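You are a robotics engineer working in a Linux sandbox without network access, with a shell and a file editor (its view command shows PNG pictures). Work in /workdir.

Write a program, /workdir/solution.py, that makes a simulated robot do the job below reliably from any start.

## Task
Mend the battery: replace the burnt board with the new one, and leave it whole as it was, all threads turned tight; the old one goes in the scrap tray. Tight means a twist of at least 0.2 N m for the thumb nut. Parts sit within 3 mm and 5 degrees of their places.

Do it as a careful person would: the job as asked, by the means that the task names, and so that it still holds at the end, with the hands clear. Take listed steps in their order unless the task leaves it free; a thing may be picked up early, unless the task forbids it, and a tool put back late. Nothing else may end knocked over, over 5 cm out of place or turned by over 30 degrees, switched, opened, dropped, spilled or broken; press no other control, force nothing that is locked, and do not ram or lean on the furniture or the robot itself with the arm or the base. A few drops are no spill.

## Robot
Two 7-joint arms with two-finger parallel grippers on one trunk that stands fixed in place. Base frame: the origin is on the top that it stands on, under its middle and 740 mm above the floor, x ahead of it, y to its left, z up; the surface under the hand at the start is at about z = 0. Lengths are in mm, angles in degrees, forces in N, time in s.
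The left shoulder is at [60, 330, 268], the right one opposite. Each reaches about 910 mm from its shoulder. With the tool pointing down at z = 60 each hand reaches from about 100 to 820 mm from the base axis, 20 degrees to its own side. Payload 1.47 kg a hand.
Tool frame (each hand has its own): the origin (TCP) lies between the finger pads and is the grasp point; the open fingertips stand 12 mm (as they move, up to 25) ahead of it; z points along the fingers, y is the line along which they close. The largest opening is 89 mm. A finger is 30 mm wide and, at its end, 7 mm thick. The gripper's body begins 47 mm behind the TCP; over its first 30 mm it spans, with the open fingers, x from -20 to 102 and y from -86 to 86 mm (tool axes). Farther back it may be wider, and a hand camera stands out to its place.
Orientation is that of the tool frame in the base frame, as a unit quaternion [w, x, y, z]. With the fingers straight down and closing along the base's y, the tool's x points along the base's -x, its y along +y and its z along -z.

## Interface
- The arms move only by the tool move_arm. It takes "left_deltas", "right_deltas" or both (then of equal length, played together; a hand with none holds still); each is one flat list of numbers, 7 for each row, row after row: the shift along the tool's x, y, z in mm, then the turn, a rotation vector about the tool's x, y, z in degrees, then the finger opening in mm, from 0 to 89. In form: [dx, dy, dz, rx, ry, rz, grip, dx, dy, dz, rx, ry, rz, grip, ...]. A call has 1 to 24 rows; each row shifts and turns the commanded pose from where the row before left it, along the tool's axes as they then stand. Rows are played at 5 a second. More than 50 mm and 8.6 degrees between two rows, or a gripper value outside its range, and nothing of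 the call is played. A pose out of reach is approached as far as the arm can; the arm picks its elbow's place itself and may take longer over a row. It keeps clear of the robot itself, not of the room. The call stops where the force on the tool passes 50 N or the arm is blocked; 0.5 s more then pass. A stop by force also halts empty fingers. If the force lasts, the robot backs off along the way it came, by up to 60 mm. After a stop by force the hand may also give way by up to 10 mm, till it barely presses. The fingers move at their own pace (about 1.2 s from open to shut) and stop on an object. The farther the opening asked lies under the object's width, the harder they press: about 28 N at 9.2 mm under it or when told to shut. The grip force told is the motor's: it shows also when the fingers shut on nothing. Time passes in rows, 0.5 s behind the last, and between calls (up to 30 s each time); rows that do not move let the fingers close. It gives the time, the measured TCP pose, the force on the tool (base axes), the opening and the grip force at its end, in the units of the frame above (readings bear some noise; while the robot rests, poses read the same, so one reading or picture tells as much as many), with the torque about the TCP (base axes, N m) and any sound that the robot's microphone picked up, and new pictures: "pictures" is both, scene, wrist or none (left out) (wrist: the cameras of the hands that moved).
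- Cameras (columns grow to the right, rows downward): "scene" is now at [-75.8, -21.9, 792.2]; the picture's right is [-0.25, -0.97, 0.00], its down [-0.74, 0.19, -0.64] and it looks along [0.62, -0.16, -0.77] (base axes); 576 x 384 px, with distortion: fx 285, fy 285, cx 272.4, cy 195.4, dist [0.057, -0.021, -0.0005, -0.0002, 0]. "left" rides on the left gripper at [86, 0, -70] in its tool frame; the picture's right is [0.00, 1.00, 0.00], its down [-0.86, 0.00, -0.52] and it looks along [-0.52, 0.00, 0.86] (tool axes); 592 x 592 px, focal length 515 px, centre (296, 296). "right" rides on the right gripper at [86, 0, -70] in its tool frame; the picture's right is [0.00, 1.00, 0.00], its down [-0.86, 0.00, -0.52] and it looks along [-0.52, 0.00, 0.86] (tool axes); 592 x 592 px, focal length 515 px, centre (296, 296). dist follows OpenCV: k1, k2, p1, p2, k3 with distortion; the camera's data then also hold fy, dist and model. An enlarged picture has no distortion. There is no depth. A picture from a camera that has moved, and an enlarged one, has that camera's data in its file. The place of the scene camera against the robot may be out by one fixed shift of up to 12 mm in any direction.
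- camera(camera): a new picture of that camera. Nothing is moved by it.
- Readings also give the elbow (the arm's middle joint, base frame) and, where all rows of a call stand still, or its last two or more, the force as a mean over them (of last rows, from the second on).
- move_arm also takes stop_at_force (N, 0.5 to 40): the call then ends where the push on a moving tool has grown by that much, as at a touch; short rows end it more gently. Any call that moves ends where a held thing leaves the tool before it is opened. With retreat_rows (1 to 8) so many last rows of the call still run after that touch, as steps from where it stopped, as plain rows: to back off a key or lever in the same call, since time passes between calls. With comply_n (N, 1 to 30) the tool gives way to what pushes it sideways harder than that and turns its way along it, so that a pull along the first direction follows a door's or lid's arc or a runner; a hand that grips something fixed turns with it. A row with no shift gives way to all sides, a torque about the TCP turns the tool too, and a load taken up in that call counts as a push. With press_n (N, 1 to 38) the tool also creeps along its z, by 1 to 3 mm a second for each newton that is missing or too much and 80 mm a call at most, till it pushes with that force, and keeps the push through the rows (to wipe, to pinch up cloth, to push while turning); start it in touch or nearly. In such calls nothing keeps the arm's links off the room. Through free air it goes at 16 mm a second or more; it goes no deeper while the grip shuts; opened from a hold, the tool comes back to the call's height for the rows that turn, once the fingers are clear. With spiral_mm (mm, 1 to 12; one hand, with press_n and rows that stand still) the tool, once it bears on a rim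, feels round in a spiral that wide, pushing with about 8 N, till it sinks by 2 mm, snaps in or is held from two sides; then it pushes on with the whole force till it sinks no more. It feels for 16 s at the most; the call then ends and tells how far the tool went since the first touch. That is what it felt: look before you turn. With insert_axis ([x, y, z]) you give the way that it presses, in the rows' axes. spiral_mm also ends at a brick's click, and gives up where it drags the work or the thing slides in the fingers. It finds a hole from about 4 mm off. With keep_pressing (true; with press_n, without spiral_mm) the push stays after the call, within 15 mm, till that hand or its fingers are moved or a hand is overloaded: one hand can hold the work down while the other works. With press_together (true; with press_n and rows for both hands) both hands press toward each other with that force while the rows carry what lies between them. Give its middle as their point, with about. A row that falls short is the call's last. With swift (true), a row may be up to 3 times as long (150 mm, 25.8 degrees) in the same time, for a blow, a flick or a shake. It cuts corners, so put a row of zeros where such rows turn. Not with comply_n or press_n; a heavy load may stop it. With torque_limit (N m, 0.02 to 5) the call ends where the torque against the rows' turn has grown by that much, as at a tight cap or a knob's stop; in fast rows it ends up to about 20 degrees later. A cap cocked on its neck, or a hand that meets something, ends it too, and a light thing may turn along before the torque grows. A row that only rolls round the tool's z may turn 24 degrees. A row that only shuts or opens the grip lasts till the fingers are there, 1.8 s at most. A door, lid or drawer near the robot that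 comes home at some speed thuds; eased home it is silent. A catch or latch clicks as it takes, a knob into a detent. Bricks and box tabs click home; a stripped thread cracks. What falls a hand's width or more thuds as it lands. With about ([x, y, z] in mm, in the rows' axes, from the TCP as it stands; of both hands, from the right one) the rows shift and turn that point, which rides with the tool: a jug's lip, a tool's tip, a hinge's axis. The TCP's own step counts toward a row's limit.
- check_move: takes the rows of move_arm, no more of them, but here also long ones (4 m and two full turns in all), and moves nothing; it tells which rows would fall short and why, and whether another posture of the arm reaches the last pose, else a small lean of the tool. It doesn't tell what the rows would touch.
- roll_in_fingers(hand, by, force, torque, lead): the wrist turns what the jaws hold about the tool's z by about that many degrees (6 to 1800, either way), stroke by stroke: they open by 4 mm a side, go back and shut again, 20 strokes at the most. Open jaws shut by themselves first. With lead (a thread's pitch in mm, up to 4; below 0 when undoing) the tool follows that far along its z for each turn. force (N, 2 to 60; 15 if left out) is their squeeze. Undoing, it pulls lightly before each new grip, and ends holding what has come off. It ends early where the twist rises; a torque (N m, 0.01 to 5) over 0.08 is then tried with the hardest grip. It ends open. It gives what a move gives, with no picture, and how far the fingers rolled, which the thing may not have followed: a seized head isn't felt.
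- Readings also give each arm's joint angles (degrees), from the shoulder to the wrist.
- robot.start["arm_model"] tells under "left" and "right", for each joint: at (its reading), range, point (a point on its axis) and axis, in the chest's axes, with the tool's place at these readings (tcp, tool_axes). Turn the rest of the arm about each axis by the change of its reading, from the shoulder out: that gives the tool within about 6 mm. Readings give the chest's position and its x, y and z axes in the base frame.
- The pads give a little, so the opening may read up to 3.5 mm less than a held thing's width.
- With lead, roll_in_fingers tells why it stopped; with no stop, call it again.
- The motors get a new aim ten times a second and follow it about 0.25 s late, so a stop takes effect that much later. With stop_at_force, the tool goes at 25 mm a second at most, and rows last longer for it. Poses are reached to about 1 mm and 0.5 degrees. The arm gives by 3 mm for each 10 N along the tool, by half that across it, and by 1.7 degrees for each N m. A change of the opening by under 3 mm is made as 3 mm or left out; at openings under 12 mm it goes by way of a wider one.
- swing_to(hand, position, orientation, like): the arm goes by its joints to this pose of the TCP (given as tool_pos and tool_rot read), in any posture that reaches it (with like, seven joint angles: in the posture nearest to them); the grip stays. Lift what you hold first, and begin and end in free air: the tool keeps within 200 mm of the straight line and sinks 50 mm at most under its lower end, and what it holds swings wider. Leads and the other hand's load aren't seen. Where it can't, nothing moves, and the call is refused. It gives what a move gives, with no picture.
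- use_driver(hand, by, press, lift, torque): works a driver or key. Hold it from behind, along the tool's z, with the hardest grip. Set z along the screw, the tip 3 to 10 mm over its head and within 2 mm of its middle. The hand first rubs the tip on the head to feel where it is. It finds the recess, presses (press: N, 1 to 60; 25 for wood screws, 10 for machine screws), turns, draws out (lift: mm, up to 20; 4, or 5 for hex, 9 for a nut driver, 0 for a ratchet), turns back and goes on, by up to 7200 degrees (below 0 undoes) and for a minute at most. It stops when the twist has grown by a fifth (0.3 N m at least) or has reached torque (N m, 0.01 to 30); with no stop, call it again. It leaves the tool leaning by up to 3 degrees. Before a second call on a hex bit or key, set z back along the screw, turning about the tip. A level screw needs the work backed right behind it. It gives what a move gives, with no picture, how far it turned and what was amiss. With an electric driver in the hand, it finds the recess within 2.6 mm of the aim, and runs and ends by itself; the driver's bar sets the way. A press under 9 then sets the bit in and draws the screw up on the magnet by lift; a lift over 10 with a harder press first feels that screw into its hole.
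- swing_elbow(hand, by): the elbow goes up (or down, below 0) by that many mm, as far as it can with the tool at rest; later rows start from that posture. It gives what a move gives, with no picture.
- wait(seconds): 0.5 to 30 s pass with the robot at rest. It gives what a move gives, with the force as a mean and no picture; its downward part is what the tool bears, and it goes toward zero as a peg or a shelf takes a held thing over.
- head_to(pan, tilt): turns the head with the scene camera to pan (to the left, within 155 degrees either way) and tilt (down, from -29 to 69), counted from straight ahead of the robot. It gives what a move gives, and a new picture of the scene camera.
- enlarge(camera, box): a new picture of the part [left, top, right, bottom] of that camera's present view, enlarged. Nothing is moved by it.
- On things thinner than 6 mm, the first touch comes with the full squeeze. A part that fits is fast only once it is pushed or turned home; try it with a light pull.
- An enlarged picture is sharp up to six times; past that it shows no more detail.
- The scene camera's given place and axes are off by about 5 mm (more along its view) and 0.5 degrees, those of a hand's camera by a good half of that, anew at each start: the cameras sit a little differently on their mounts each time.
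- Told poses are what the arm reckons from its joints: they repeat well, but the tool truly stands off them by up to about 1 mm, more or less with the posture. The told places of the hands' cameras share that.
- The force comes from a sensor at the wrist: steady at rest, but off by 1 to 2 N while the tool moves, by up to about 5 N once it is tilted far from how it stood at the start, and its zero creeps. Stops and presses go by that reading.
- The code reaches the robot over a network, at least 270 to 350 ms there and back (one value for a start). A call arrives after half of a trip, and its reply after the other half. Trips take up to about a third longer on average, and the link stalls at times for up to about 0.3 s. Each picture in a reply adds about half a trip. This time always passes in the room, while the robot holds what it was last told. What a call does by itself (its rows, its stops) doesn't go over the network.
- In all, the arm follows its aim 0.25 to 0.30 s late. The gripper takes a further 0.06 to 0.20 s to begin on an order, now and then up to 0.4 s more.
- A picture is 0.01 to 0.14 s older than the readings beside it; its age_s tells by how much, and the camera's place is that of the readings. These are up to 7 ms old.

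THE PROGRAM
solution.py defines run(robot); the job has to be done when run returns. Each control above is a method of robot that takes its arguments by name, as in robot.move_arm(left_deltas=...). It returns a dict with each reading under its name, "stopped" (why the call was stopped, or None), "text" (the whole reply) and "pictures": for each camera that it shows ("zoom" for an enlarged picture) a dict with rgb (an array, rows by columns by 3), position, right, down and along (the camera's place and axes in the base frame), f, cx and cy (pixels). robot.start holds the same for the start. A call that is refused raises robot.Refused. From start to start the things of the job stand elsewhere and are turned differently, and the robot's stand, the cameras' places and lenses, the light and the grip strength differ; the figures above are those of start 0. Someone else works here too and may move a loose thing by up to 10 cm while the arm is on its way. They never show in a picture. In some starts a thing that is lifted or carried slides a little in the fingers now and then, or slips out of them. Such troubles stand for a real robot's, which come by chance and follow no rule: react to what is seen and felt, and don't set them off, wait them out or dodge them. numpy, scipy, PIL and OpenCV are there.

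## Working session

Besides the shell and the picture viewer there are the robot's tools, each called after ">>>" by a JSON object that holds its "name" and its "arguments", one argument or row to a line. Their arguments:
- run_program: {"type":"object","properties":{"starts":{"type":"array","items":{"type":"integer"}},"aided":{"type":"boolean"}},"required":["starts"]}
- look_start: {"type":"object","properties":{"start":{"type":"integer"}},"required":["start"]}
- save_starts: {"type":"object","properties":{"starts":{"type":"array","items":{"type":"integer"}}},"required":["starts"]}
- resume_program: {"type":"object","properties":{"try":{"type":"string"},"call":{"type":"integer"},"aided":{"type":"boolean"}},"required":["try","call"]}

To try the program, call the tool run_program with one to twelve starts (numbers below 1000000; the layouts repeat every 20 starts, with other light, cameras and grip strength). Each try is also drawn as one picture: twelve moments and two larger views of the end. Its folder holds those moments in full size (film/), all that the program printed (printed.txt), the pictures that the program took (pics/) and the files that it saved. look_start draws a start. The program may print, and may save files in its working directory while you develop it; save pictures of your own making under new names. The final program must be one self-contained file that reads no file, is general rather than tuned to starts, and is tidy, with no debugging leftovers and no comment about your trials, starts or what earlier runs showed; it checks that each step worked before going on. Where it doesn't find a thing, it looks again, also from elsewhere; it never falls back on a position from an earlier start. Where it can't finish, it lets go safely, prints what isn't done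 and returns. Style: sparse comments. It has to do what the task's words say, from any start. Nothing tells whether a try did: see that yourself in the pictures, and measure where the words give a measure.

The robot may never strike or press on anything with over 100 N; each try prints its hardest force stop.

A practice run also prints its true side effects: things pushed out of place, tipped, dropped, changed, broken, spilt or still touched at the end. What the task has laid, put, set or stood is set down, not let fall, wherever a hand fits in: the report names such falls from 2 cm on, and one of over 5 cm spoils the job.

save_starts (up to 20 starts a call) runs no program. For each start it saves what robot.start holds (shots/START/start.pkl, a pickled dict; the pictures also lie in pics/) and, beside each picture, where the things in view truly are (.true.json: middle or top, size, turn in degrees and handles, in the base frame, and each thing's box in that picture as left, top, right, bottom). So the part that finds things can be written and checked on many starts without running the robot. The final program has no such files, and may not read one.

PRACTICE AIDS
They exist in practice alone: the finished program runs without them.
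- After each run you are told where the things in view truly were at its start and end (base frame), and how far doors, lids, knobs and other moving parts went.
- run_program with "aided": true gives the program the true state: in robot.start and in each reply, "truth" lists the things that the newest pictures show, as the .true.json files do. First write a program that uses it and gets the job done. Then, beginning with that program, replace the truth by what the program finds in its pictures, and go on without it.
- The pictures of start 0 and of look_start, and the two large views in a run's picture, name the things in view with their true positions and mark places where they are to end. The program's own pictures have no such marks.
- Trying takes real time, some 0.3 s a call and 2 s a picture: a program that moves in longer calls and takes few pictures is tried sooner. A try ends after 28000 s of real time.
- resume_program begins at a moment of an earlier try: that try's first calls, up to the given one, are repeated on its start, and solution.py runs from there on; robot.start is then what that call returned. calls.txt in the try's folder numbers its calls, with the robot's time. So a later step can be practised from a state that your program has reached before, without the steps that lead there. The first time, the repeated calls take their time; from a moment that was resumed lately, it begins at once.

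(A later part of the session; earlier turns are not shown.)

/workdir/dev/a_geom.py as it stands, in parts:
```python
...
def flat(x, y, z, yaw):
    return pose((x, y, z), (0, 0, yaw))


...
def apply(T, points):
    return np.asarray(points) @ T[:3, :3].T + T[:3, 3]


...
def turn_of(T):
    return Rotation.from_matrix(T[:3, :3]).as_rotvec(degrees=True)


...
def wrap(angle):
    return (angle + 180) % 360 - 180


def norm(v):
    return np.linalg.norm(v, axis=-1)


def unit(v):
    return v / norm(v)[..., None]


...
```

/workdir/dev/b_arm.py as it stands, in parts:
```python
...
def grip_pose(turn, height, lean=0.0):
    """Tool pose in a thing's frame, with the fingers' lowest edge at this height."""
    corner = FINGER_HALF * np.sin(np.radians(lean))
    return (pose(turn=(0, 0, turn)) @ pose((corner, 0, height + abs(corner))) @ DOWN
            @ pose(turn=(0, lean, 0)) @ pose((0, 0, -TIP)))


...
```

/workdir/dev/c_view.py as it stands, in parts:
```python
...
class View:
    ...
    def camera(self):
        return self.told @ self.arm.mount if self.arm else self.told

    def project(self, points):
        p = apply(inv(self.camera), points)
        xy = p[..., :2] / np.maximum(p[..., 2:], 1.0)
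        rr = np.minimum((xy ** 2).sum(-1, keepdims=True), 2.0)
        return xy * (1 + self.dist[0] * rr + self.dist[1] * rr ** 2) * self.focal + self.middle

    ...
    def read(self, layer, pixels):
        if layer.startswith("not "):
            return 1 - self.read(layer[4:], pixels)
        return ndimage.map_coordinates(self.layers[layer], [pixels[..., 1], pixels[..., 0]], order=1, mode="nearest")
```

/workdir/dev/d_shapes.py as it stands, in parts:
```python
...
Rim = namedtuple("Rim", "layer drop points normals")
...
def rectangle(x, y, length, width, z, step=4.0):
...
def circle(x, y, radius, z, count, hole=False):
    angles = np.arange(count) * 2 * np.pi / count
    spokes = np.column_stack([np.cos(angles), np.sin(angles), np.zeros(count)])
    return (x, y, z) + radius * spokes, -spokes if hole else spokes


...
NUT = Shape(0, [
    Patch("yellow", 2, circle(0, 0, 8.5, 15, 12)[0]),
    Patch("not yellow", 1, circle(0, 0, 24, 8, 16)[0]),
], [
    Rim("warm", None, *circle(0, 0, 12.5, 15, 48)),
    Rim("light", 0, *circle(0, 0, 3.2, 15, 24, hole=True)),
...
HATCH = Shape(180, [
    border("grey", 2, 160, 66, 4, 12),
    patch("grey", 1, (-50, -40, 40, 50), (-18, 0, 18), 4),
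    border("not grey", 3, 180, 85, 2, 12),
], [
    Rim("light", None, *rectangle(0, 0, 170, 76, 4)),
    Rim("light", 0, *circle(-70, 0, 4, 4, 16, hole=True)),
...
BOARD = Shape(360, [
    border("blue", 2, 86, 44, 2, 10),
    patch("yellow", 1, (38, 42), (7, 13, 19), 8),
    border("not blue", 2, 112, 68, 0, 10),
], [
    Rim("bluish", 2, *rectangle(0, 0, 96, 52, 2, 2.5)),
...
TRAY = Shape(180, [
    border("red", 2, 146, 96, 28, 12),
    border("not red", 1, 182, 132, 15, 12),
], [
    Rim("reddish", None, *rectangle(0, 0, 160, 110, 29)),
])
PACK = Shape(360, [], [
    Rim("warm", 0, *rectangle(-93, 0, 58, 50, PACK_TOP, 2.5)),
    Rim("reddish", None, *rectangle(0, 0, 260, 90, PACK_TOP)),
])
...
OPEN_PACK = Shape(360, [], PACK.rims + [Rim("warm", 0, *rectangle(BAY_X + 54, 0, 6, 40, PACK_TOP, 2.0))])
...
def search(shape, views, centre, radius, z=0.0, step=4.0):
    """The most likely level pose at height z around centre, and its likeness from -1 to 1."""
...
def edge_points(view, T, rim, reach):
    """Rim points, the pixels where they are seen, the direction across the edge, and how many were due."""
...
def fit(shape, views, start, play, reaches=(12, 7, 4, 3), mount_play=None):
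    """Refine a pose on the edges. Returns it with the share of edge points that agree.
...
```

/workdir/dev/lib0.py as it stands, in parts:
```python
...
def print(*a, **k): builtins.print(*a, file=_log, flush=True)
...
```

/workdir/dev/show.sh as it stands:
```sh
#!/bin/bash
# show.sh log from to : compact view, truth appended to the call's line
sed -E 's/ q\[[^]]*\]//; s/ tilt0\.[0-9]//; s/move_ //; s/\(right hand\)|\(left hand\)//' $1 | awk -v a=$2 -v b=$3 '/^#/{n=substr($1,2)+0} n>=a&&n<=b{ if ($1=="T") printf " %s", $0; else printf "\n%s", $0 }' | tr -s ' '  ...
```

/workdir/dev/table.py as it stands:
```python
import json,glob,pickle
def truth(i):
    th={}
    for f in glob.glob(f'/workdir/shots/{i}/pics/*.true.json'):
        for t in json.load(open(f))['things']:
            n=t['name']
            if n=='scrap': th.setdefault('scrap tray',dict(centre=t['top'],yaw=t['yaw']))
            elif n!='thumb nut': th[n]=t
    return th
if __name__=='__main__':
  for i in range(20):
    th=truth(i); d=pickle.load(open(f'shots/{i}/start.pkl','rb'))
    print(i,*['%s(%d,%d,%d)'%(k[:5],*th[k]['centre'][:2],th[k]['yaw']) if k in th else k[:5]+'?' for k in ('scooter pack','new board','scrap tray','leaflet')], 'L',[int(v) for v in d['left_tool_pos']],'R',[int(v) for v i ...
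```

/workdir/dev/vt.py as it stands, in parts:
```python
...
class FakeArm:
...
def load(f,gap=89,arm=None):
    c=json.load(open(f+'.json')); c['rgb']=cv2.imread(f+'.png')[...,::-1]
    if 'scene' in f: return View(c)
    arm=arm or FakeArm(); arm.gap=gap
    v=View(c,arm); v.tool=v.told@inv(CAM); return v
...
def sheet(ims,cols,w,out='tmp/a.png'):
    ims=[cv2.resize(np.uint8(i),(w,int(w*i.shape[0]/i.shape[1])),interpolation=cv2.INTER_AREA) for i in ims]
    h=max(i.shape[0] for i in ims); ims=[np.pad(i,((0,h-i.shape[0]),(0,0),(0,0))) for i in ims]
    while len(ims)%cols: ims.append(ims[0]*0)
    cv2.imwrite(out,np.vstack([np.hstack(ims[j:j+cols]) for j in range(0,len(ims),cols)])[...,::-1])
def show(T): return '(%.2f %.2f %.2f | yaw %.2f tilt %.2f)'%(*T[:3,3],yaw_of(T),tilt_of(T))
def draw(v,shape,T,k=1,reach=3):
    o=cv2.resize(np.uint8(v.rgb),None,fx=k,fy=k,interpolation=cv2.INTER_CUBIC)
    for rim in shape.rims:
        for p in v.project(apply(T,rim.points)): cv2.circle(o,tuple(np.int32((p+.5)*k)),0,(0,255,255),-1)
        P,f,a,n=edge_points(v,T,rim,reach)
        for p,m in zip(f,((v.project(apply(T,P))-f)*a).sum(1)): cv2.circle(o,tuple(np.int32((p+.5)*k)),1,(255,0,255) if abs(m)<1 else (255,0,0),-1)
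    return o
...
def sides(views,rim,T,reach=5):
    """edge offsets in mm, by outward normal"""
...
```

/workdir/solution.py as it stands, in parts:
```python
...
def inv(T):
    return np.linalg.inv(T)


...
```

```bash
cd /workdir; sed -i 's/rectangle(-93, 0, 58, 50, PACK_TOP, 2.5)/rectangle(-94.2, 0, 58.8, 50.6, PACK_TOP, 2.5)/; s/rectangle(0, 0, 170, 76, 4))/rectangle(0, 0, 170.3, 76.3, 4))/; s/rectangle(0, 0, 260, 90, PACK_TOP)/rectangle(0, 0, 259.8, 89.8, PACK_TOP)/' dev/d_shapes.py
cat > tmp/t5.py <<'E'
exec(open('/workdir/dev/vt.py').read())
A=FakeArm(); A.mount=np.load('tmp/mount010.npy'); P='runs/010_start3/pics/%03d_right'
pk=flat(259.8,-41,0,-89.9); ims=[]
for i,g in ((273,35),(310,35),(317,35),(324,35),(353,18),(363,35)):
    v=load(P%i,g,A); U,q=fit(PACK,[v],pk,(1,1,.3,.1,.1,.5)); print(i,show(U),q); sides([v],OPEN_PACK.rims[-1],U,8)
    sides([v],Rim('light',0,*rectangle(30,0,102,58,68))._replace(normals=-rectangle(30,0,102,58,68)[1]),U,8)
for i,g in ((332,89),(338,89)):
    v=load(P%i,g,A); T,q=search(BOARD,[v],(197,228),60,0,3); U,q2=fit(BOARD,[v],T,(4,4,1,.5,.5,5)); print(i,show(T),q,show(U),q2)
    for r in BOARD.rims: sides([v],r,U)
    ims.append(draw(v,BOARD,U,2))
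for i,g,c,z in ((273,35,(260,-70),50),(276,25,(260,-70),50),(363,35,(260,-70),50),(303,35,(223,-388),4)):
    v=load(P%i,g,A); T,q=search(BOARD,[v],c,40,z,3); U,q2=fit(BOARD,[v],T,(4,4,1,.5,.5,5)); print(i,show(T),q,show(U),q2)
    ims.append(draw(v,BOARD,U,2))
v=load(P%303,35,A); T,q=search(TRAY,[v],(223,-388),40,0,3); U,q2=fit(TRAY,[v],T,(4,4,1,.5,.5,5)); print(show(T),q,show(U),q2); sides([v],TRAY.rims[0],U)
for i,g,c,z in ((243,35,(260,-70),68),(266,35,(380,-20),0),(391,35,(260,-70),68)):
    v=load(P%i,g,A); T,q=search(HATCH,[v],c,40,z,3); U,q2=fit(HATCH,[v],T,(4,4,1,.5,.5,5)); print(i,show(T),q,show(U),q2)
    for r in HATCH.rims: sides([v],r,U)
for i,g,c,z in ((140,35,(370,-200),0),(236,35,(370,-260),0),(399,35,(370,-200),0),(49,35,(260,-140),72),(148,35,(260,0),72)):
    v=load(P%i,g,A); T,q=search(NUT,[v],c,30,z,2); U,q2=fit(NUT,[v],T,(4,4,1,.5,.5,.01)); print(i,show(T),q,show(U),q2)
print('held')
for i,g,sh,h,yaw in ((128,25,NUT,2.5,0),(130,25,NUT,2.5,0),(222,25,NUT,2.5,0),(412,25,NUT,2.5,0),(258,12,HATCH,6,0),(375,12,HATCH,6,0),(383,12,HATCH,6,0),(290,18,BOARD,4,180),(298,18,BOARD,4,180),(346,18,BOARD,4,0),(353,18,BOARD,4,0),(356,18,BOARD,4,0)):
    v=load(P%i,g,A); G=grip_pose(yaw,h); U,q=fit(sh,[v],v.tool@inv(G),(4,1,3,1,5,1),(16,10,6,4,3)); D=inv(v.tool@inv(G))@U; print(i,D[:3,3],turn_of(D),'%.2f'%q,show(U))
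    if i in(130,222,412,375,290,353): ims.append(draw(v,sh,U,2))
sheet(ims,4,480)
E
python3 tmp/t5.py
```

```text
273 (259.61 -40.63 -0.01 | yaw -89.93 tilt 0.01) 1.0
    -x  0.32(20) +x  0.41(20) -y    -      +y    -     
    -x  0.19(10) +x  0.21(11) -y  0.10(12) +y  0.10(12)
310 (260.68 -40.80 0.07 | yaw -89.91 tilt 0.03) 1.0
    -x  0.39(20) +x  0.37(20) -y    -      +y    -     
    -x  0.33(10) +x  0.20(12) -y    -      +y    -     
317 (260.58 -41.00 -0.08 | yaw -89.89 tilt 0.00) 0.5
    -x  0.32( 7) +x  0.07( 7) -y    -      +y  0.03( 3)
    -x  0.26( 5) +x  0.05( 5) -y    -      +y  0.07( 5)
324 (260.39 -40.52 -0.10 | yaw -89.91 tilt 0.09) 1.0
    -x  0.13(20) +x  0.24(20) -y  0.07( 3) +y  0.16( 3)
    -x  0.07(14) +x  0.33(10) -y  0.04( 3) +y    -     
353 (260.42 -40.73 0.01 | yaw -89.88 tilt 0.01) 1.0
    -x  0.27(20) +x  0.04(20) -y  0.09( 3) +y  0.14( 3)
    -x  0.21(14) +x    -      -y  0.10( 9) +y  0.14( 9)
363 (260.35 -41.07 -0.01 | yaw -90.00 tilt 0.11) 1.0
    -x  0.12(20) +x  0.17(20) -y  0.06( 3) +y  0.18( 3)
    -x  0.14(14) +x  0.26(10) -y  0.08(13) +y  0.14( 8)
332 (197.00 228.00 0.00 | yaw 39.86 tilt 0.00) 0.9 (197.02 227.54 0.52 | yaw 41.66 tilt 0.23) 1.0
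    -x -0.00(20) +x -0.09(20) -y  0.04(38) +y  0.04(38)
    -x -0.10( 3) +x  0.66( 3) -y    -      +y    -     
    -x -0.04( 3) +x  0.12( 3) -y    -      +y    -     
338 (200.00 228.00 0.00 | yaw 39.86 tilt 0.00) 0.9 (196.76 227.27 0.14 | yaw 41.68 tilt 0.29) 0.9926470588235294
    -x -0.01(20) +x -0.07(20) -y  0.05(38) +y  0.05(38)
    -x -0.19( 3) +x  0.65( 3) -y    -      +y    -     
    -x -0.30( 3) +x  0.38( 3) -y    -      +y    -     
273 (260.00 -70.00 50.00 | yaw -90.96 tilt 0.00) 0.6180190414190292 (259.62 -72.92 49.30 | yaw -89.96 tilt 1.27) 0.7788461538461539
276 (260.00 -70.00 50.00 | yaw -90.96 tilt 0.00) 0.4605891554963355 (259.90 -70.88 50.09 | yaw -89.78 tilt 0.20) 0.5324675324675324
363 (260.00 -73.00 50.00 | yaw -90.96 tilt 0.00) 0.7477556611977371 (259.68 -70.76 50.18 | yaw -90.07 tilt 0.10) 0.7641509433962265
303 (223.00 -391.00 4.00 | yaw -100.92 tilt 0.00) 0.8545759737491607 (222.98 -389.63 5.32 | yaw -103.76 tilt 0.40) 0.9264705882352942
(223.00 -394.00 0.00 | yaw 78.40 tilt 0.00) 0.7423076923076923 (222.95 -389.30 0.29 | yaw 76.05 tilt 0.07) 1.0
    -x -0.02(16) +x    -      -y  0.01(33) +y  0.00(33)
243 (260.00 -73.00 68.00 | yaw 91.00 tilt 0.00) 0.5976430976430976 (259.28 -71.04 67.66 | yaw 90.07 tilt 0.12) 0.9662921348314607
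    -x -0.04(13) +x    -      -y  0.00(22) +y -0.00(22)
    -x  0.12( 5) +x  0.97( 5) -y  0.10( 5) +y  0.14( 5)
    -x  0.07( 5) +x  0.08( 5) -y  0.10( 5) +y  0.15( 5)
266 (380.00 -20.00 0.00 | yaw 91.00 tilt 0.00) 0.6708754208754208 (380.15 -21.14 -0.38 | yaw 90.64 tilt 0.01) 0.94
    -x -0.04(14) +x    -      -y  0.02(27) +y  0.02(27)
    -x  0.35( 5) +x  0.59( 5) -y  0.32( 5) +y  0.38( 5)
    -x  0.06( 5) +x  0.61( 5) -y  0.33( 5) +y  0.36( 5)
391 (260.00 -70.00 68.00 | yaw 91.00 tilt 0.00) 0.6182659932659932 (259.96 -70.98 67.79 | yaw 90.11 tilt 0.15) 0.9574468085106383
    -x -0.01(14) +x    -      -y -0.01(24) +y  0.00(24)
    -x  0.09( 5) +x    -      -y  0.16( 5) +y  0.10( 5)
    -x  0.04( 5) +x  0.08( 5) -y  0.18( 5) +y  0.05( 5)
140 (372.00 -200.00 0.00 | yaw 0.00 tilt 0.00) 0.9791666666666666 (370.19 -200.66 -0.60 | yaw -0.00 tilt 0.39) 0.92
236 (372.00 -260.00 0.00 | yaw 0.00 tilt 0.00) 0.9791666666666666 (370.26 -260.28 -0.49 | yaw -0.00 tilt 0.38) 0.94
399 (372.00 -200.00 0.00 | yaw 0.00 tilt 0.00) 1.0 (369.99 -200.65 -0.75 | yaw -0.00 tilt 0.41) 0.94
49 (262.00 -142.00 72.00 | yaw 0.00 tilt 0.00) 0.9166666666666666 (259.47 -139.54 70.07 | yaw 0.00 tilt 0.46) 1.0
148 (262.00 -2.00 72.00 | yaw 0.00 tilt 0.00) 0.8329277510444323 (259.33 -0.44 70.58 | yaw 0.00 tilt 0.48) 0.84
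held
128 [ 0.03  0.15 -0.07] [ 0.05 -2.16  0.  ] 1.00 (259.56 -140.65 79.53 | yaw 143.42 tilt 2.11)
130 [1.5  0.11 1.2 ] [ 0.03 -3.03  0.  ] 1.00 (258.38 -139.64 105.99 | yaw 143.46 tilt 2.97)
222 [1.66 0.06 0.58] [-0.29 -2.17 -0.  ] 1.00 (257.11 -0.08 106.26 | yaw 158.64 tilt 1.99)
412 [1.15 0.04 1.2 ] [-0.43 -2.66 -0.01] 1.00 (259.46 -140.15 85.70 | yaw 143.26 tilt 2.48)
258 [-0.85  0.08 -0.76] [0.07 0.23 0.03] 0.87 (380.79 -21.64 9.14 | yaw 90.53 tilt 0.65)
375 [-0.36 -0.    0.53] [ 0.5  -0.11  0.04] 0.85 (379.90 -21.31 -0.15 | yaw 89.74 tilt 0.53)
383 [-0.24 -0.12  0.51] [ 1.34 -0.08  0.03] 0.81 (259.55 -71.44 84.88 | yaw 90.23 tilt 1.37)
290 [ 1.43 -0.18 -5.79] [-1.   -0.13  0.35] 0.87 (264.31 -70.73 79.94 | yaw -90.16 tilt 0.35)
298 [ 1.68 -0.21 -5.87] [-0.62 -0.05  0.15] 0.84 (222.32 -390.01 10.63 | yaw -103.75 tilt 0.62)
346 [-0.25  0.32  0.01] [-0.67 -0.32 -0.26] 0.87 (197.12 227.25 0.02 | yaw 41.89 tilt 0.58)
353 [0.29 0.1  0.46] [-0.28 -0.31  0.05] 0.95 (259.84 -70.93 71.66 | yaw -89.85 tilt 0.46)
356 [0.14 0.04 0.19] [-0.4  -0.04  0.2 ] 0.54 (260.67 -70.81 50.28 | yaw -89.75 tilt 0.60)
```

View /workdir/tmp/a.png

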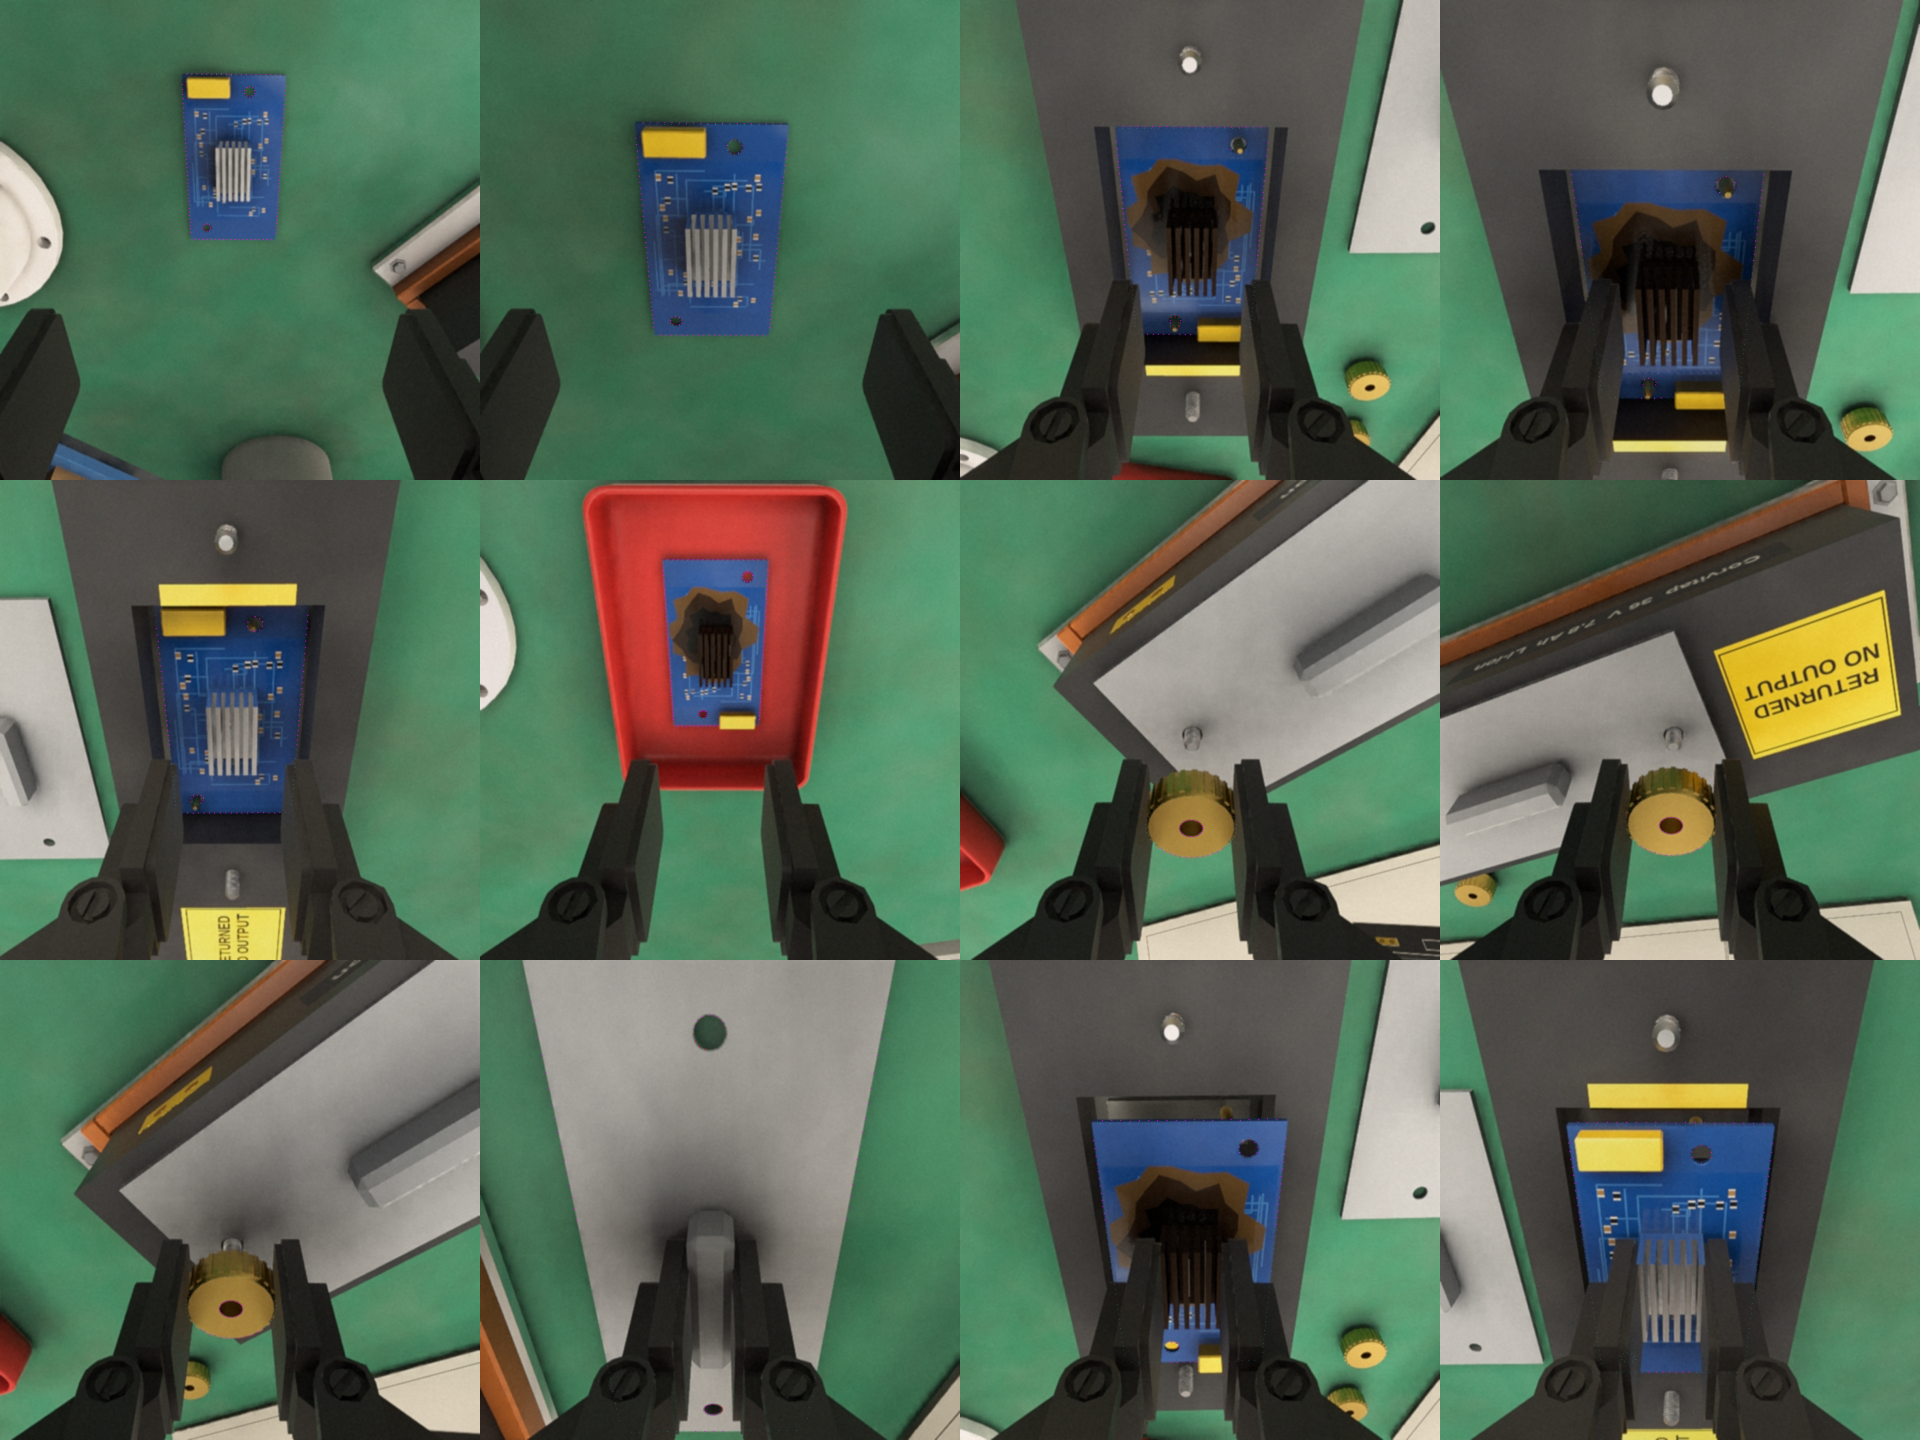

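```bash
cd /workdir; cat > tmp/t6.py <<'E'
exec(open('/workdir/dev/vt.py').read())
A=FakeArm(); A.mount=np.load('tmp/mount010.npy'); P='runs/010_start3/pics/%03d_right'
ims=[]
for i,g,c,z in ((140,35,(370,-200),0),(236,35,(370,-260),0),(49,35,(260,-140),72),(33,89,(260,0),72),(128,25,None,0),(130,25,None,0),(222,25,None,0),(412,25,None,0)):
    v=load(P%i,g,A)
    if c: T=flat(*c,z,0); U,q=fit(NUT,[v],T,(4,4,.01,.01,.01,.01))
    else: T=v.tool@inv(grip_pose(0,2.5)); U,q=fit(NUT,[v],T,(4,1,.01,.01,.01,.01))
    o=draw(v,NUT,U,4); p=np.int32(v.project(apply(U,(0,0,12)))*4); ims.append(o[p[1]-240:p[1]+240,p[0]-240:p[0]+240])
    P_,f,a,n=edge_points(v,U,NUT.rims[0],6); N=unit(P_*(1,1,0)); p0=v.project(apply(U,P_)); k=((v.project(apply(U,P_+.1*N))-p0)*a).sum(1)/.1; d=((f-p0)*a).sum(1)/k
    e=apply(inv(U),v.camera[:3,3]); ang=wrap(np.degrees(np.arctan2(N[:,1],N[:,0])-np.arctan2(-e[1],-e[0])))
    print(i,(inv(T)@U)[:3,3],'view angle %.0f'%np.degrees(np.arctan2(norm(e[:2]),e[2]-15)),[round(float(np.mean(d[(abs(ang)>=lo)&(abs(ang)<lo+20)])),2) for lo in (0,20,40,60)])
sheet(ims,4,480)
E
python3 tmp/t6.py 2>/dev/null
```

```text
140 [ 0.41 -0.4  -0.  ] view angle 34 [-0.17, -0.23, -0.19, 0.01]
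236 [ 0.43 -0.07 -0.  ] view angle 34 [-0.18, -0.23, -0.2, 0.01]
49 [ 0.21 -0.8  -0.  ] view angle 38 [-0.33, -0.36, -0.33, -0.34]
33 [-0.47 -0.77  0.  ] view angle 21 [-0.28, -0.08, -0.17, -0.02]
128 [-0.4   0.14 -0.  ] view angle 46 [-0.47, -0.46, -0.51, nan]
130 [-0.46  0.13 -0.  ] view angle 46 [-0.56, -0.45, -0.38, nan]
222 [ 0.57  0.15 -0.  ] view angle 45 [-0.37, -0.38, -0.27, nan]
412 [-0.7   0.19 -0.  ] view angle 46 [-0.43, -0.38, -0.26, nan]
```

View /workdir/tmp/a.png

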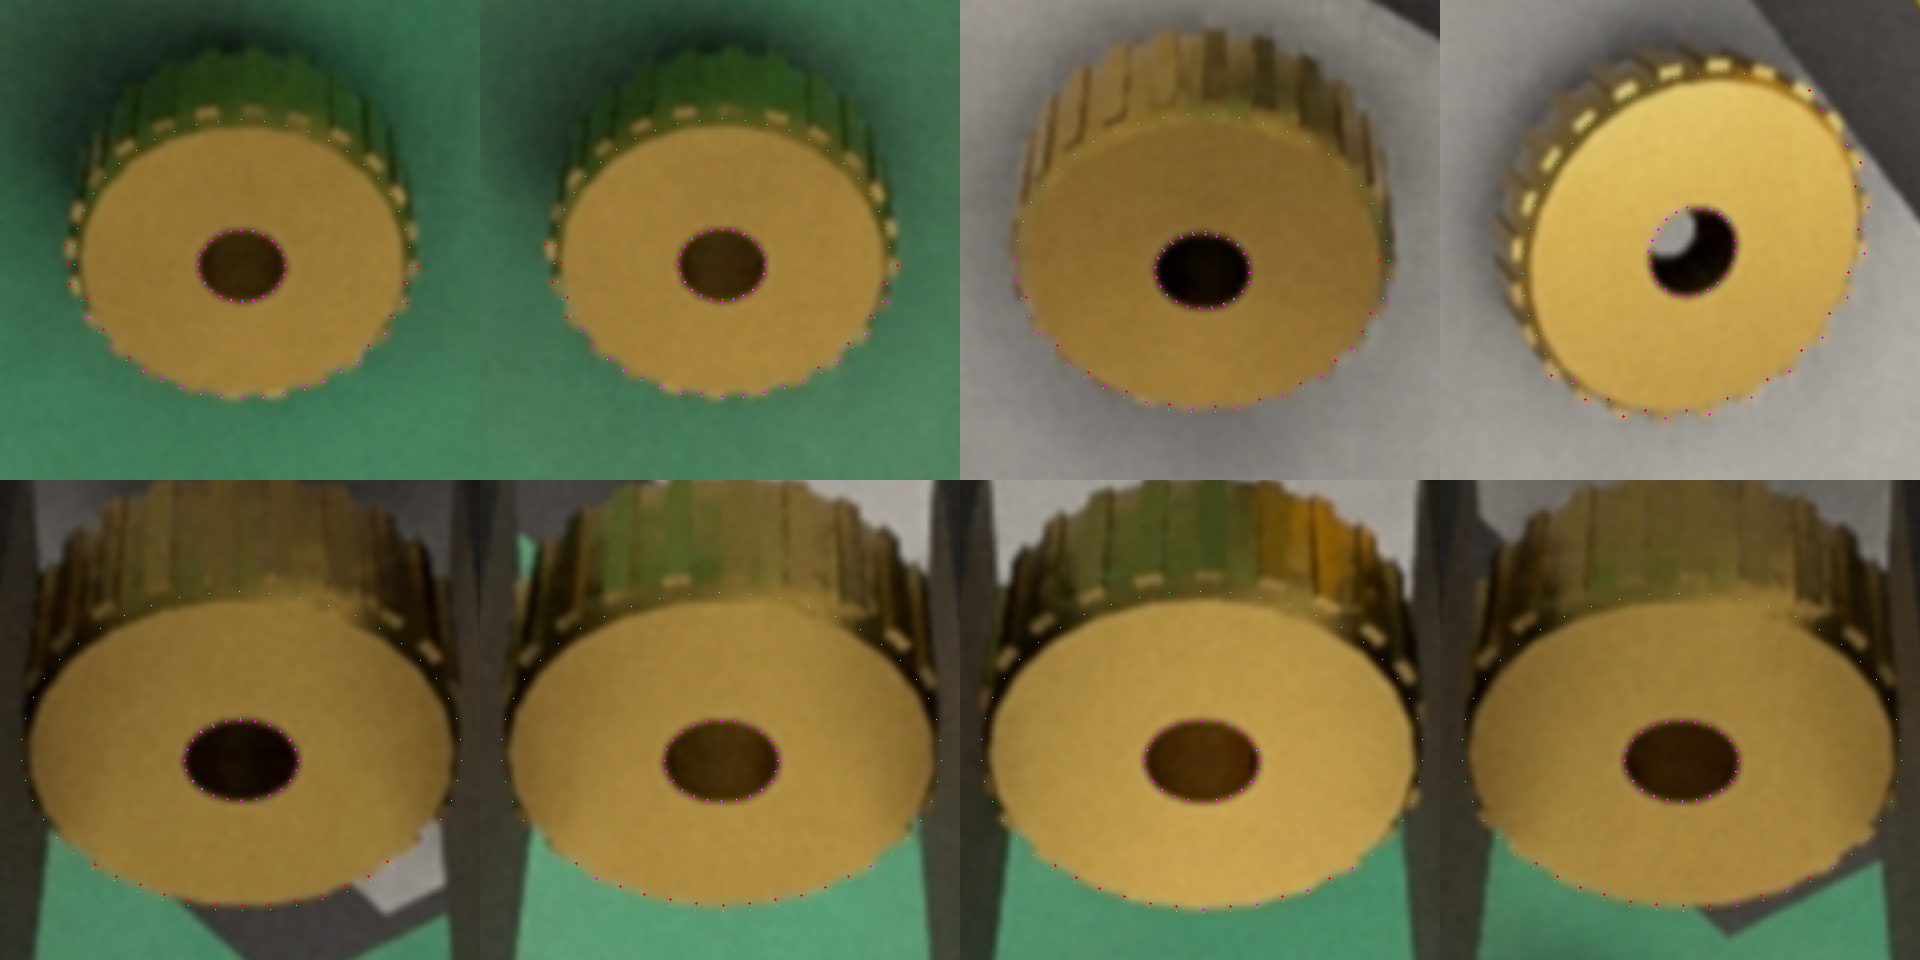

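```bash
cd /workdir; cat > tmp/t7.py <<'E'
exec(open('/workdir/dev/vt.py').read())
A=FakeArm(); A.mount=np.load('tmp/mount010.npy'); P='runs/010_start3/pics/%03d_right'
for layer in ('warm','brass','reddish'):
  for r in (12.0,12.15):
    print(layer,r)
    S=Shape(0,[],[Rim(layer,0,*circle(0,0,r,15,48)),Rim('light',0,*circle(0,0,3.22,15,24,hole=True))])
    for i in (128,130,222,412):
        v=load(P%i,35,A); v.layers['brass']=(v.rgb[...,0]-v.rgb[...,2])/115
        T=v.tool@inv(grip_pose(0,2.5)); U,q=fit(S,[v],T,(4,1,3,1,5,.01),(16,10,6,4,3)); D=inv(T)@U
        print('  ',i,D[:3,3],turn_of(D),'%.2f'%q)
E
python3 tmp/t7.py; grep -n "#12[4-9]\|#130\|#21[89]\|#22[0-2]\|#40[0-9]\|#41[0-9]" runs/010_start3/log.txt | cut -c1-170
```

```text
warm 12.0
   128 [-0.36  0.19  0.04] [ 0.18 -0.5  -0.  ] 0.94
   130 [-0.03  0.14  0.35] [ 0.05 -0.86 -0.  ] 0.93
   222 [0.51 0.1  0.05] [-0.16 -0.25 -0.  ] 0.97
   412 [-0.28  0.1   0.42] [-0.27 -0.56 -0.  ] 0.90
warm 12.15
   128 [-1.39  0.22 -0.97] [ 0.18 -0.5   0.  ] 0.94
   130 [-1.07  0.17 -0.67] [ 0.05 -0.86 -0.  ] 0.93
   222 [-0.46  0.12 -0.91] [-0.17 -0.3  -0.  ] 0.97
   412 [-1.29  0.12 -0.57] [-0.27 -0.59 -0.  ] 0.90
brass 12.0
   128 [-0.18  0.2   0.23] [ 0.22 -0.3   0.  ] 0.94
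   130 [0.16 0.15 0.55] [ 0.14 -0.58  0.  ] 0.93
   222 [0.77 0.11 0.31] [-0.14 -0.08 -0.  ] 0.96
   412 [-0.11  0.12  0.61] [-0.17 -0.3  -0.  ] 0.92
brass 12.15
   128 [-1.2   0.22 -0.77] [ 0.22 -0.3  -0.  ] 0.94
   130 [-0.87  0.17 -0.46] [ 0.13 -0.59 -0.  ] 0.93
   222 [-0.25  0.13 -0.69] [-0.14 -0.08 -0.  ] 0.96
   412 [-1.09  0.13 -0.35] [-0.19 -0.32  0.  ] 0.92
reddish 12.0
   128 [-0.35  0.16  0.15] [ 0.09 -0.    0.  ] 0.74
   130 [0.36 0.11 0.75] [-0.05 -0.57 -0.  ] 0.78
   222 [0.82 0.08 0.39] [-0.24  0.    0.  ] 0.92
   412 [0.22 0.1  0.89] [-0.26 -0.42 -0.  ] 0.68
reddish 12.15
   128 [-1.26  0.18 -0.76] [ 0.1  -0.06  0.  ] 0.74
   130 [-0.61  0.13 -0.21] [-0.08 -0.6  -0.  ] 0.78
   222 [-0.13  0.1  -0.56] [-0.25 -0.05  0.  ] 0.92
   412 [-0.68  0.11  0.01] [-0.29 -0.49  0.  ] 0.69
146:#124 move_ R  t227 n3 g38.0 p[259.5,-0.4,98.7] yaw-41.5 tilt0.2 q[35,-4,23,144,2,38,98] F[0.3,-0.3,-0.1] Mz0.00 gap37.4/0 
147:#125 move_ R  t228 n1 g15.0 p[259.3,0.2,98.6] yaw-41.3 tilt0.1 q[35,-3,23,144,2,38,98] F[-0.2,-0.3,0.5] Mz-0.01 gap25.2/25 
148:#126 move_ R  t230 n1 g15.0 p[259.3,0.2,98.6] yaw-39.7 tilt0.0 q[35,-3,23,144,2,38,96] F[0.2,0.0,-0.3] Mz-0.25 gap25.2/25 
150:#127 move_ R  t231 n1 g15.0 p[259.3,0.1,98.6] yaw-37.6 tilt0.1 q[35,-3,23,144,2,38,94] F[-0.2,-1.0,0.3] Mz-0.22 gap25.2/24 
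152:#128 move_ R  t232 n1 g15.0 p[259.3,0.1,98.6] yaw-35.6 tilt0.1 q[36,-3,23,144,2,39,92] F[-0.1,0.0,0.3] Mz-0.18 gap25.2/25 
154:#129 move_ R  t233 n1 g15.0 p[259.3,0.1,98.6] yaw-33.4 tilt0.2 q[36,-3,22,144,2,39,90] F[-0.3,-0.4,0.0] Mz-0.10 gap25.2/25 
156:#130 move_ R  t234 n1 g15.0 p[259.3,0.1,98.6] yaw-31.4 tilt0.2 q[36,-3,22,144,2,39,88] F[-0.3,-0.2,0.1] Mz-0.03 gap25.2/25 
272:#218 move_ R  t390 n3 g0.0 p[379.3,-20.2,39.9] yaw89.8 tilt0.4 q[26,15,17,133,-9,31,-39] F[-0.2,-0.5,-0.6] Mz0.01 gap11.9/28 
274:#219 move_ R  t391 n3 g0.0 p[380.7,-19.9,40.4] yaw90.4 tilt0.4 q[26,15,17,133,-9,32,-39] F[-0.5,-1.0,-0.6] Mz0.01 gap11.9/28 
276:#220 camer R {'camera': 'right'}  taken
277:#221 move_ R {'stop_at_force': 4} t395 n14 g0.0 p[380.1,-19.9,30.6] yaw90.5 tilt0.2 q[26,16,16,134,-9,30,-39] F[0.0,-0.5,0.3] Mz-0.02 gap11.9/28 stopped in row 10 (ri
279:#222 move_ R  t396 n1 g30.0 p[379.9,-19.8,30.6] yaw90.5 tilt0.2 q[26,16,16,134,-9,30,-39] F[-0.3,-0.6,0.1] Mz0.01 gap29.9/0 
```

```bash
cd /workdir
cat dev/p8.py | head -60; grep -n "p\[22[0-9].[0-9],-38" runs/010_start3/log.txt | cut -c1-150 | head -4; dev/show.sh runs/012_start23/log.txt 18 48 150
```

```text
def run(robot):
    robot = Spy(robot)
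    L, R = Arm(robot, "left"), Arm(robot, "right")
    def tr(A, T, z=150):
        H = at_height(T, max(z, T[2,3]))
        A.play(A.sweep(A.aim, A.present_roll(), H, 0.5) + line(H, T) + [T])
    def cam(A): robot.camera(camera=A.side)
    tr(L, L.posed([330, 450, 380], 0), 380)
    R.opening = 38
    xy = [t["centre"][:2] for t in robot.truth if t["name"] == "thumb nut"]; xy.sort(key=lambda p: p[1]); xy = xy[0]
    at = lambda z, roll, dx=0: R.posed([xy[0] + dx, xy[1], z], roll)
    tr(R, at(99, 120))
    z = 99
    for i in range(14):
        back = [at(z, -120), at(z, -120)] + [at(z, -120 + 24 * k * .999) for k in range(1, 11)] if i else []
        fwd = [at(z, 119.76 - 24 * k * .999) for k in range(11)] + [at(z + 2.6, -120)]
        R.play(back + fwd, ([15] + [35] * 11 if i else []) + [15] * 12)
        z += 0.667
        if R.force[2] > -2.5: break
    R.go(at(120, -120)); cam(R)
    for dx in (2.0, 1.2, 0):
        R.play([at(112, -120, dx)] * 3)
        R.go(at(100, -120, dx), step=1.0, stop_at_force=4); R.rest(); cam(R)
        if dx: R.go(raised(R.aim, 8))
    z = R.tool[2, 3] - 1.0
    for i in range(14):
        R.play([at(z, -120)] * 2, [15, 15])
        st = R.play([at(z, -120 + 24 * k * .999) for k in range(1, 11)], torque_limit=0.15)
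        if st: break
        if i < 3:
            R.play([at(z + 2.5, 119.76)] * 3); R.go(at(z, 119.76))
        z -= 0.667
        R.play([at(z + .667, 119.76 - 24 * k * .999) for k in range(11)], [35] * 11)
    R.rest()
    for k in range(12): R.spin(4); 
    R.fingers(35); R.spin(-60); R.fingers(0)
    for k in range(6): R.spin(8); 
    R.fingers(35); R.spin(-60); R.fingers(15)
    for k in range(10): R.spin(-2); 
    R.fingers(35); R.go(raised(R.aim, 40))
318:#252 move_ R  t439 n15 g8.0 p[223.3,-388.7,129.2] yaw75.9 tilt0.3 q[-8,-67,-14,178,-14,69,-84] F[-0.3,-0.8,-0.1] Mz0.01 gap18.0/24 
320:#253 move_ R  t441 n7 g8.0 p[222.9,-387.8,44.8] yaw76.0 tilt0.4 q[23,-86,-77,181,-77,87,-51] F[0.3,-0.8,0.2] Mz0.01 gap18.0/24 
322:#254 move_ R  t443 n3 g8.0 p[223.9,-388.6,44.6] yaw76.0 tilt0.3 q[24,-94,-80,180,-80,94,-50] F[0.0,-0.2,-0.3] Mz0.01 gap18.0/24 
323:#255 move_ R  t444 n3 g8.0 p[222.9,-387.9,45.2] yaw76.0 tilt0.3 q[25,-108,-86,181,-86,108,-49] F[-0.3,-0.3,-0.3] Mz0.01 gap18.0/24 

#18 R t32 n1 g35.0 p[259.9,-140.4,97.0] yaw73.6 F[0.0,0.2,0.1] Mz0.00 gap35.3/0 
#19 roll_ R {'by': 120, 'force': 60, 'torque': 0.35, 'lead': 1} t41 n0 g p[260.1,-139.4,97.5] yaw-46.6 F[0.1,0.2,-0.1] Mz0.00 gap38.3/0 fingers rolled
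#20 camer R {'camera': 'right'} taken
#21 roll_ R {'by': 60, 'force': 60, 'torque': 0.6} t50 n0 g p[260.5,-140.0,97.5] yaw-106.5 F[0.0,0.0,0.1] Mz0.00 gap38.3/0 fingers rolled: 60.0 / stro
#22 camer R {'camera': 'right'} taken
#23 R t54 n16 g38.3 p[260.8,-139.3,97.3] yaw13.4 F[0.1,0.5,0.0] Mz0.00 gap38.3/0 
#24 R t56 n1 g0.0 p[261.0,-139.4,97.7] yaw13.3 F[0.4,-0.7,1.0] Mz-0.16 gap25.6/28 
#25 R t57 n1 g0.0 p[260.7,-139.4,97.7] yaw14.9 F[0.6,0.6,-0.1] Mz-0.19 gap25.6/28 
#26 R t58 n1 g0.0 p[260.7,-139.4,97.7] yaw17.0 F[0.4,0.4,-0.3] Mz-0.18 gap25.9/28 T (thumbn,[260,-140,79],-99,0)
#27 R t59 n1 g0.0 p[260.8,-139.4,97.7] yaw19.0 F[0.2,0.4,-0.1] Mz-0.15 gap25.9/28 
#28 R t60 n1 g0.0 p[260.7,-139.4,97.7] yaw21.0 F[0.0,0.3,0.3] Mz-0.11 gap25.9/27 
#29 R t62 n1 g0.0 p[260.7,-139.4,97.7] yaw23.1 F[0.0,0.3,0.1] Mz-0.14 gap25.9/28 
#30 R t63 n1 g0.0 p[260.8,-139.3,97.7] yaw25.2 F[0.5,0.3,-0.1] Mz-0.10 gap25.6/27 
#31 R t64 n1 g0.0 p[260.8,-139.3,97.7] yaw27.3 F[0.3,0.6,0.0] Mz-0.09 gap25.6/28 
#32 R t65 n1 g0.0 p[260.8,-139.3,97.7] yaw29.4 F[0.2,0.7,0.0] Mz-0.06 gap25.6/29 
#33 R t66 n3 g0.0 p[260.4,-139.1,97.7] yaw89.6 F[-0.4,0.3,0.1] Mz-0.07 gap25.6/28 T (thumbn,[260,-140,79],-97,0)
#34 R t68 n1 g35.0 p[260.4,-139.1,97.7] yaw89.7 F[-0.1,0.3,-0.3] Mz0.00 gap34.4/0 
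#35 roll_ R {'by': -90, 'force': 60, 'torque': 0.6, 'lead': -1} t76 n0 g p[260.9,-139.5,97.6] yaw179.3 F[0.3,0.6,-0.1] Mz0.00 gap38.0/0 fingers rolled
#36 camer R {'camera': 'right'} taken
#37 R t78 n1 g38.0 p[261.1,-139.5,138.3] yaw179.4 F[-0.6,0.3,0.3] Mz0.00 gap38.0/0 
```

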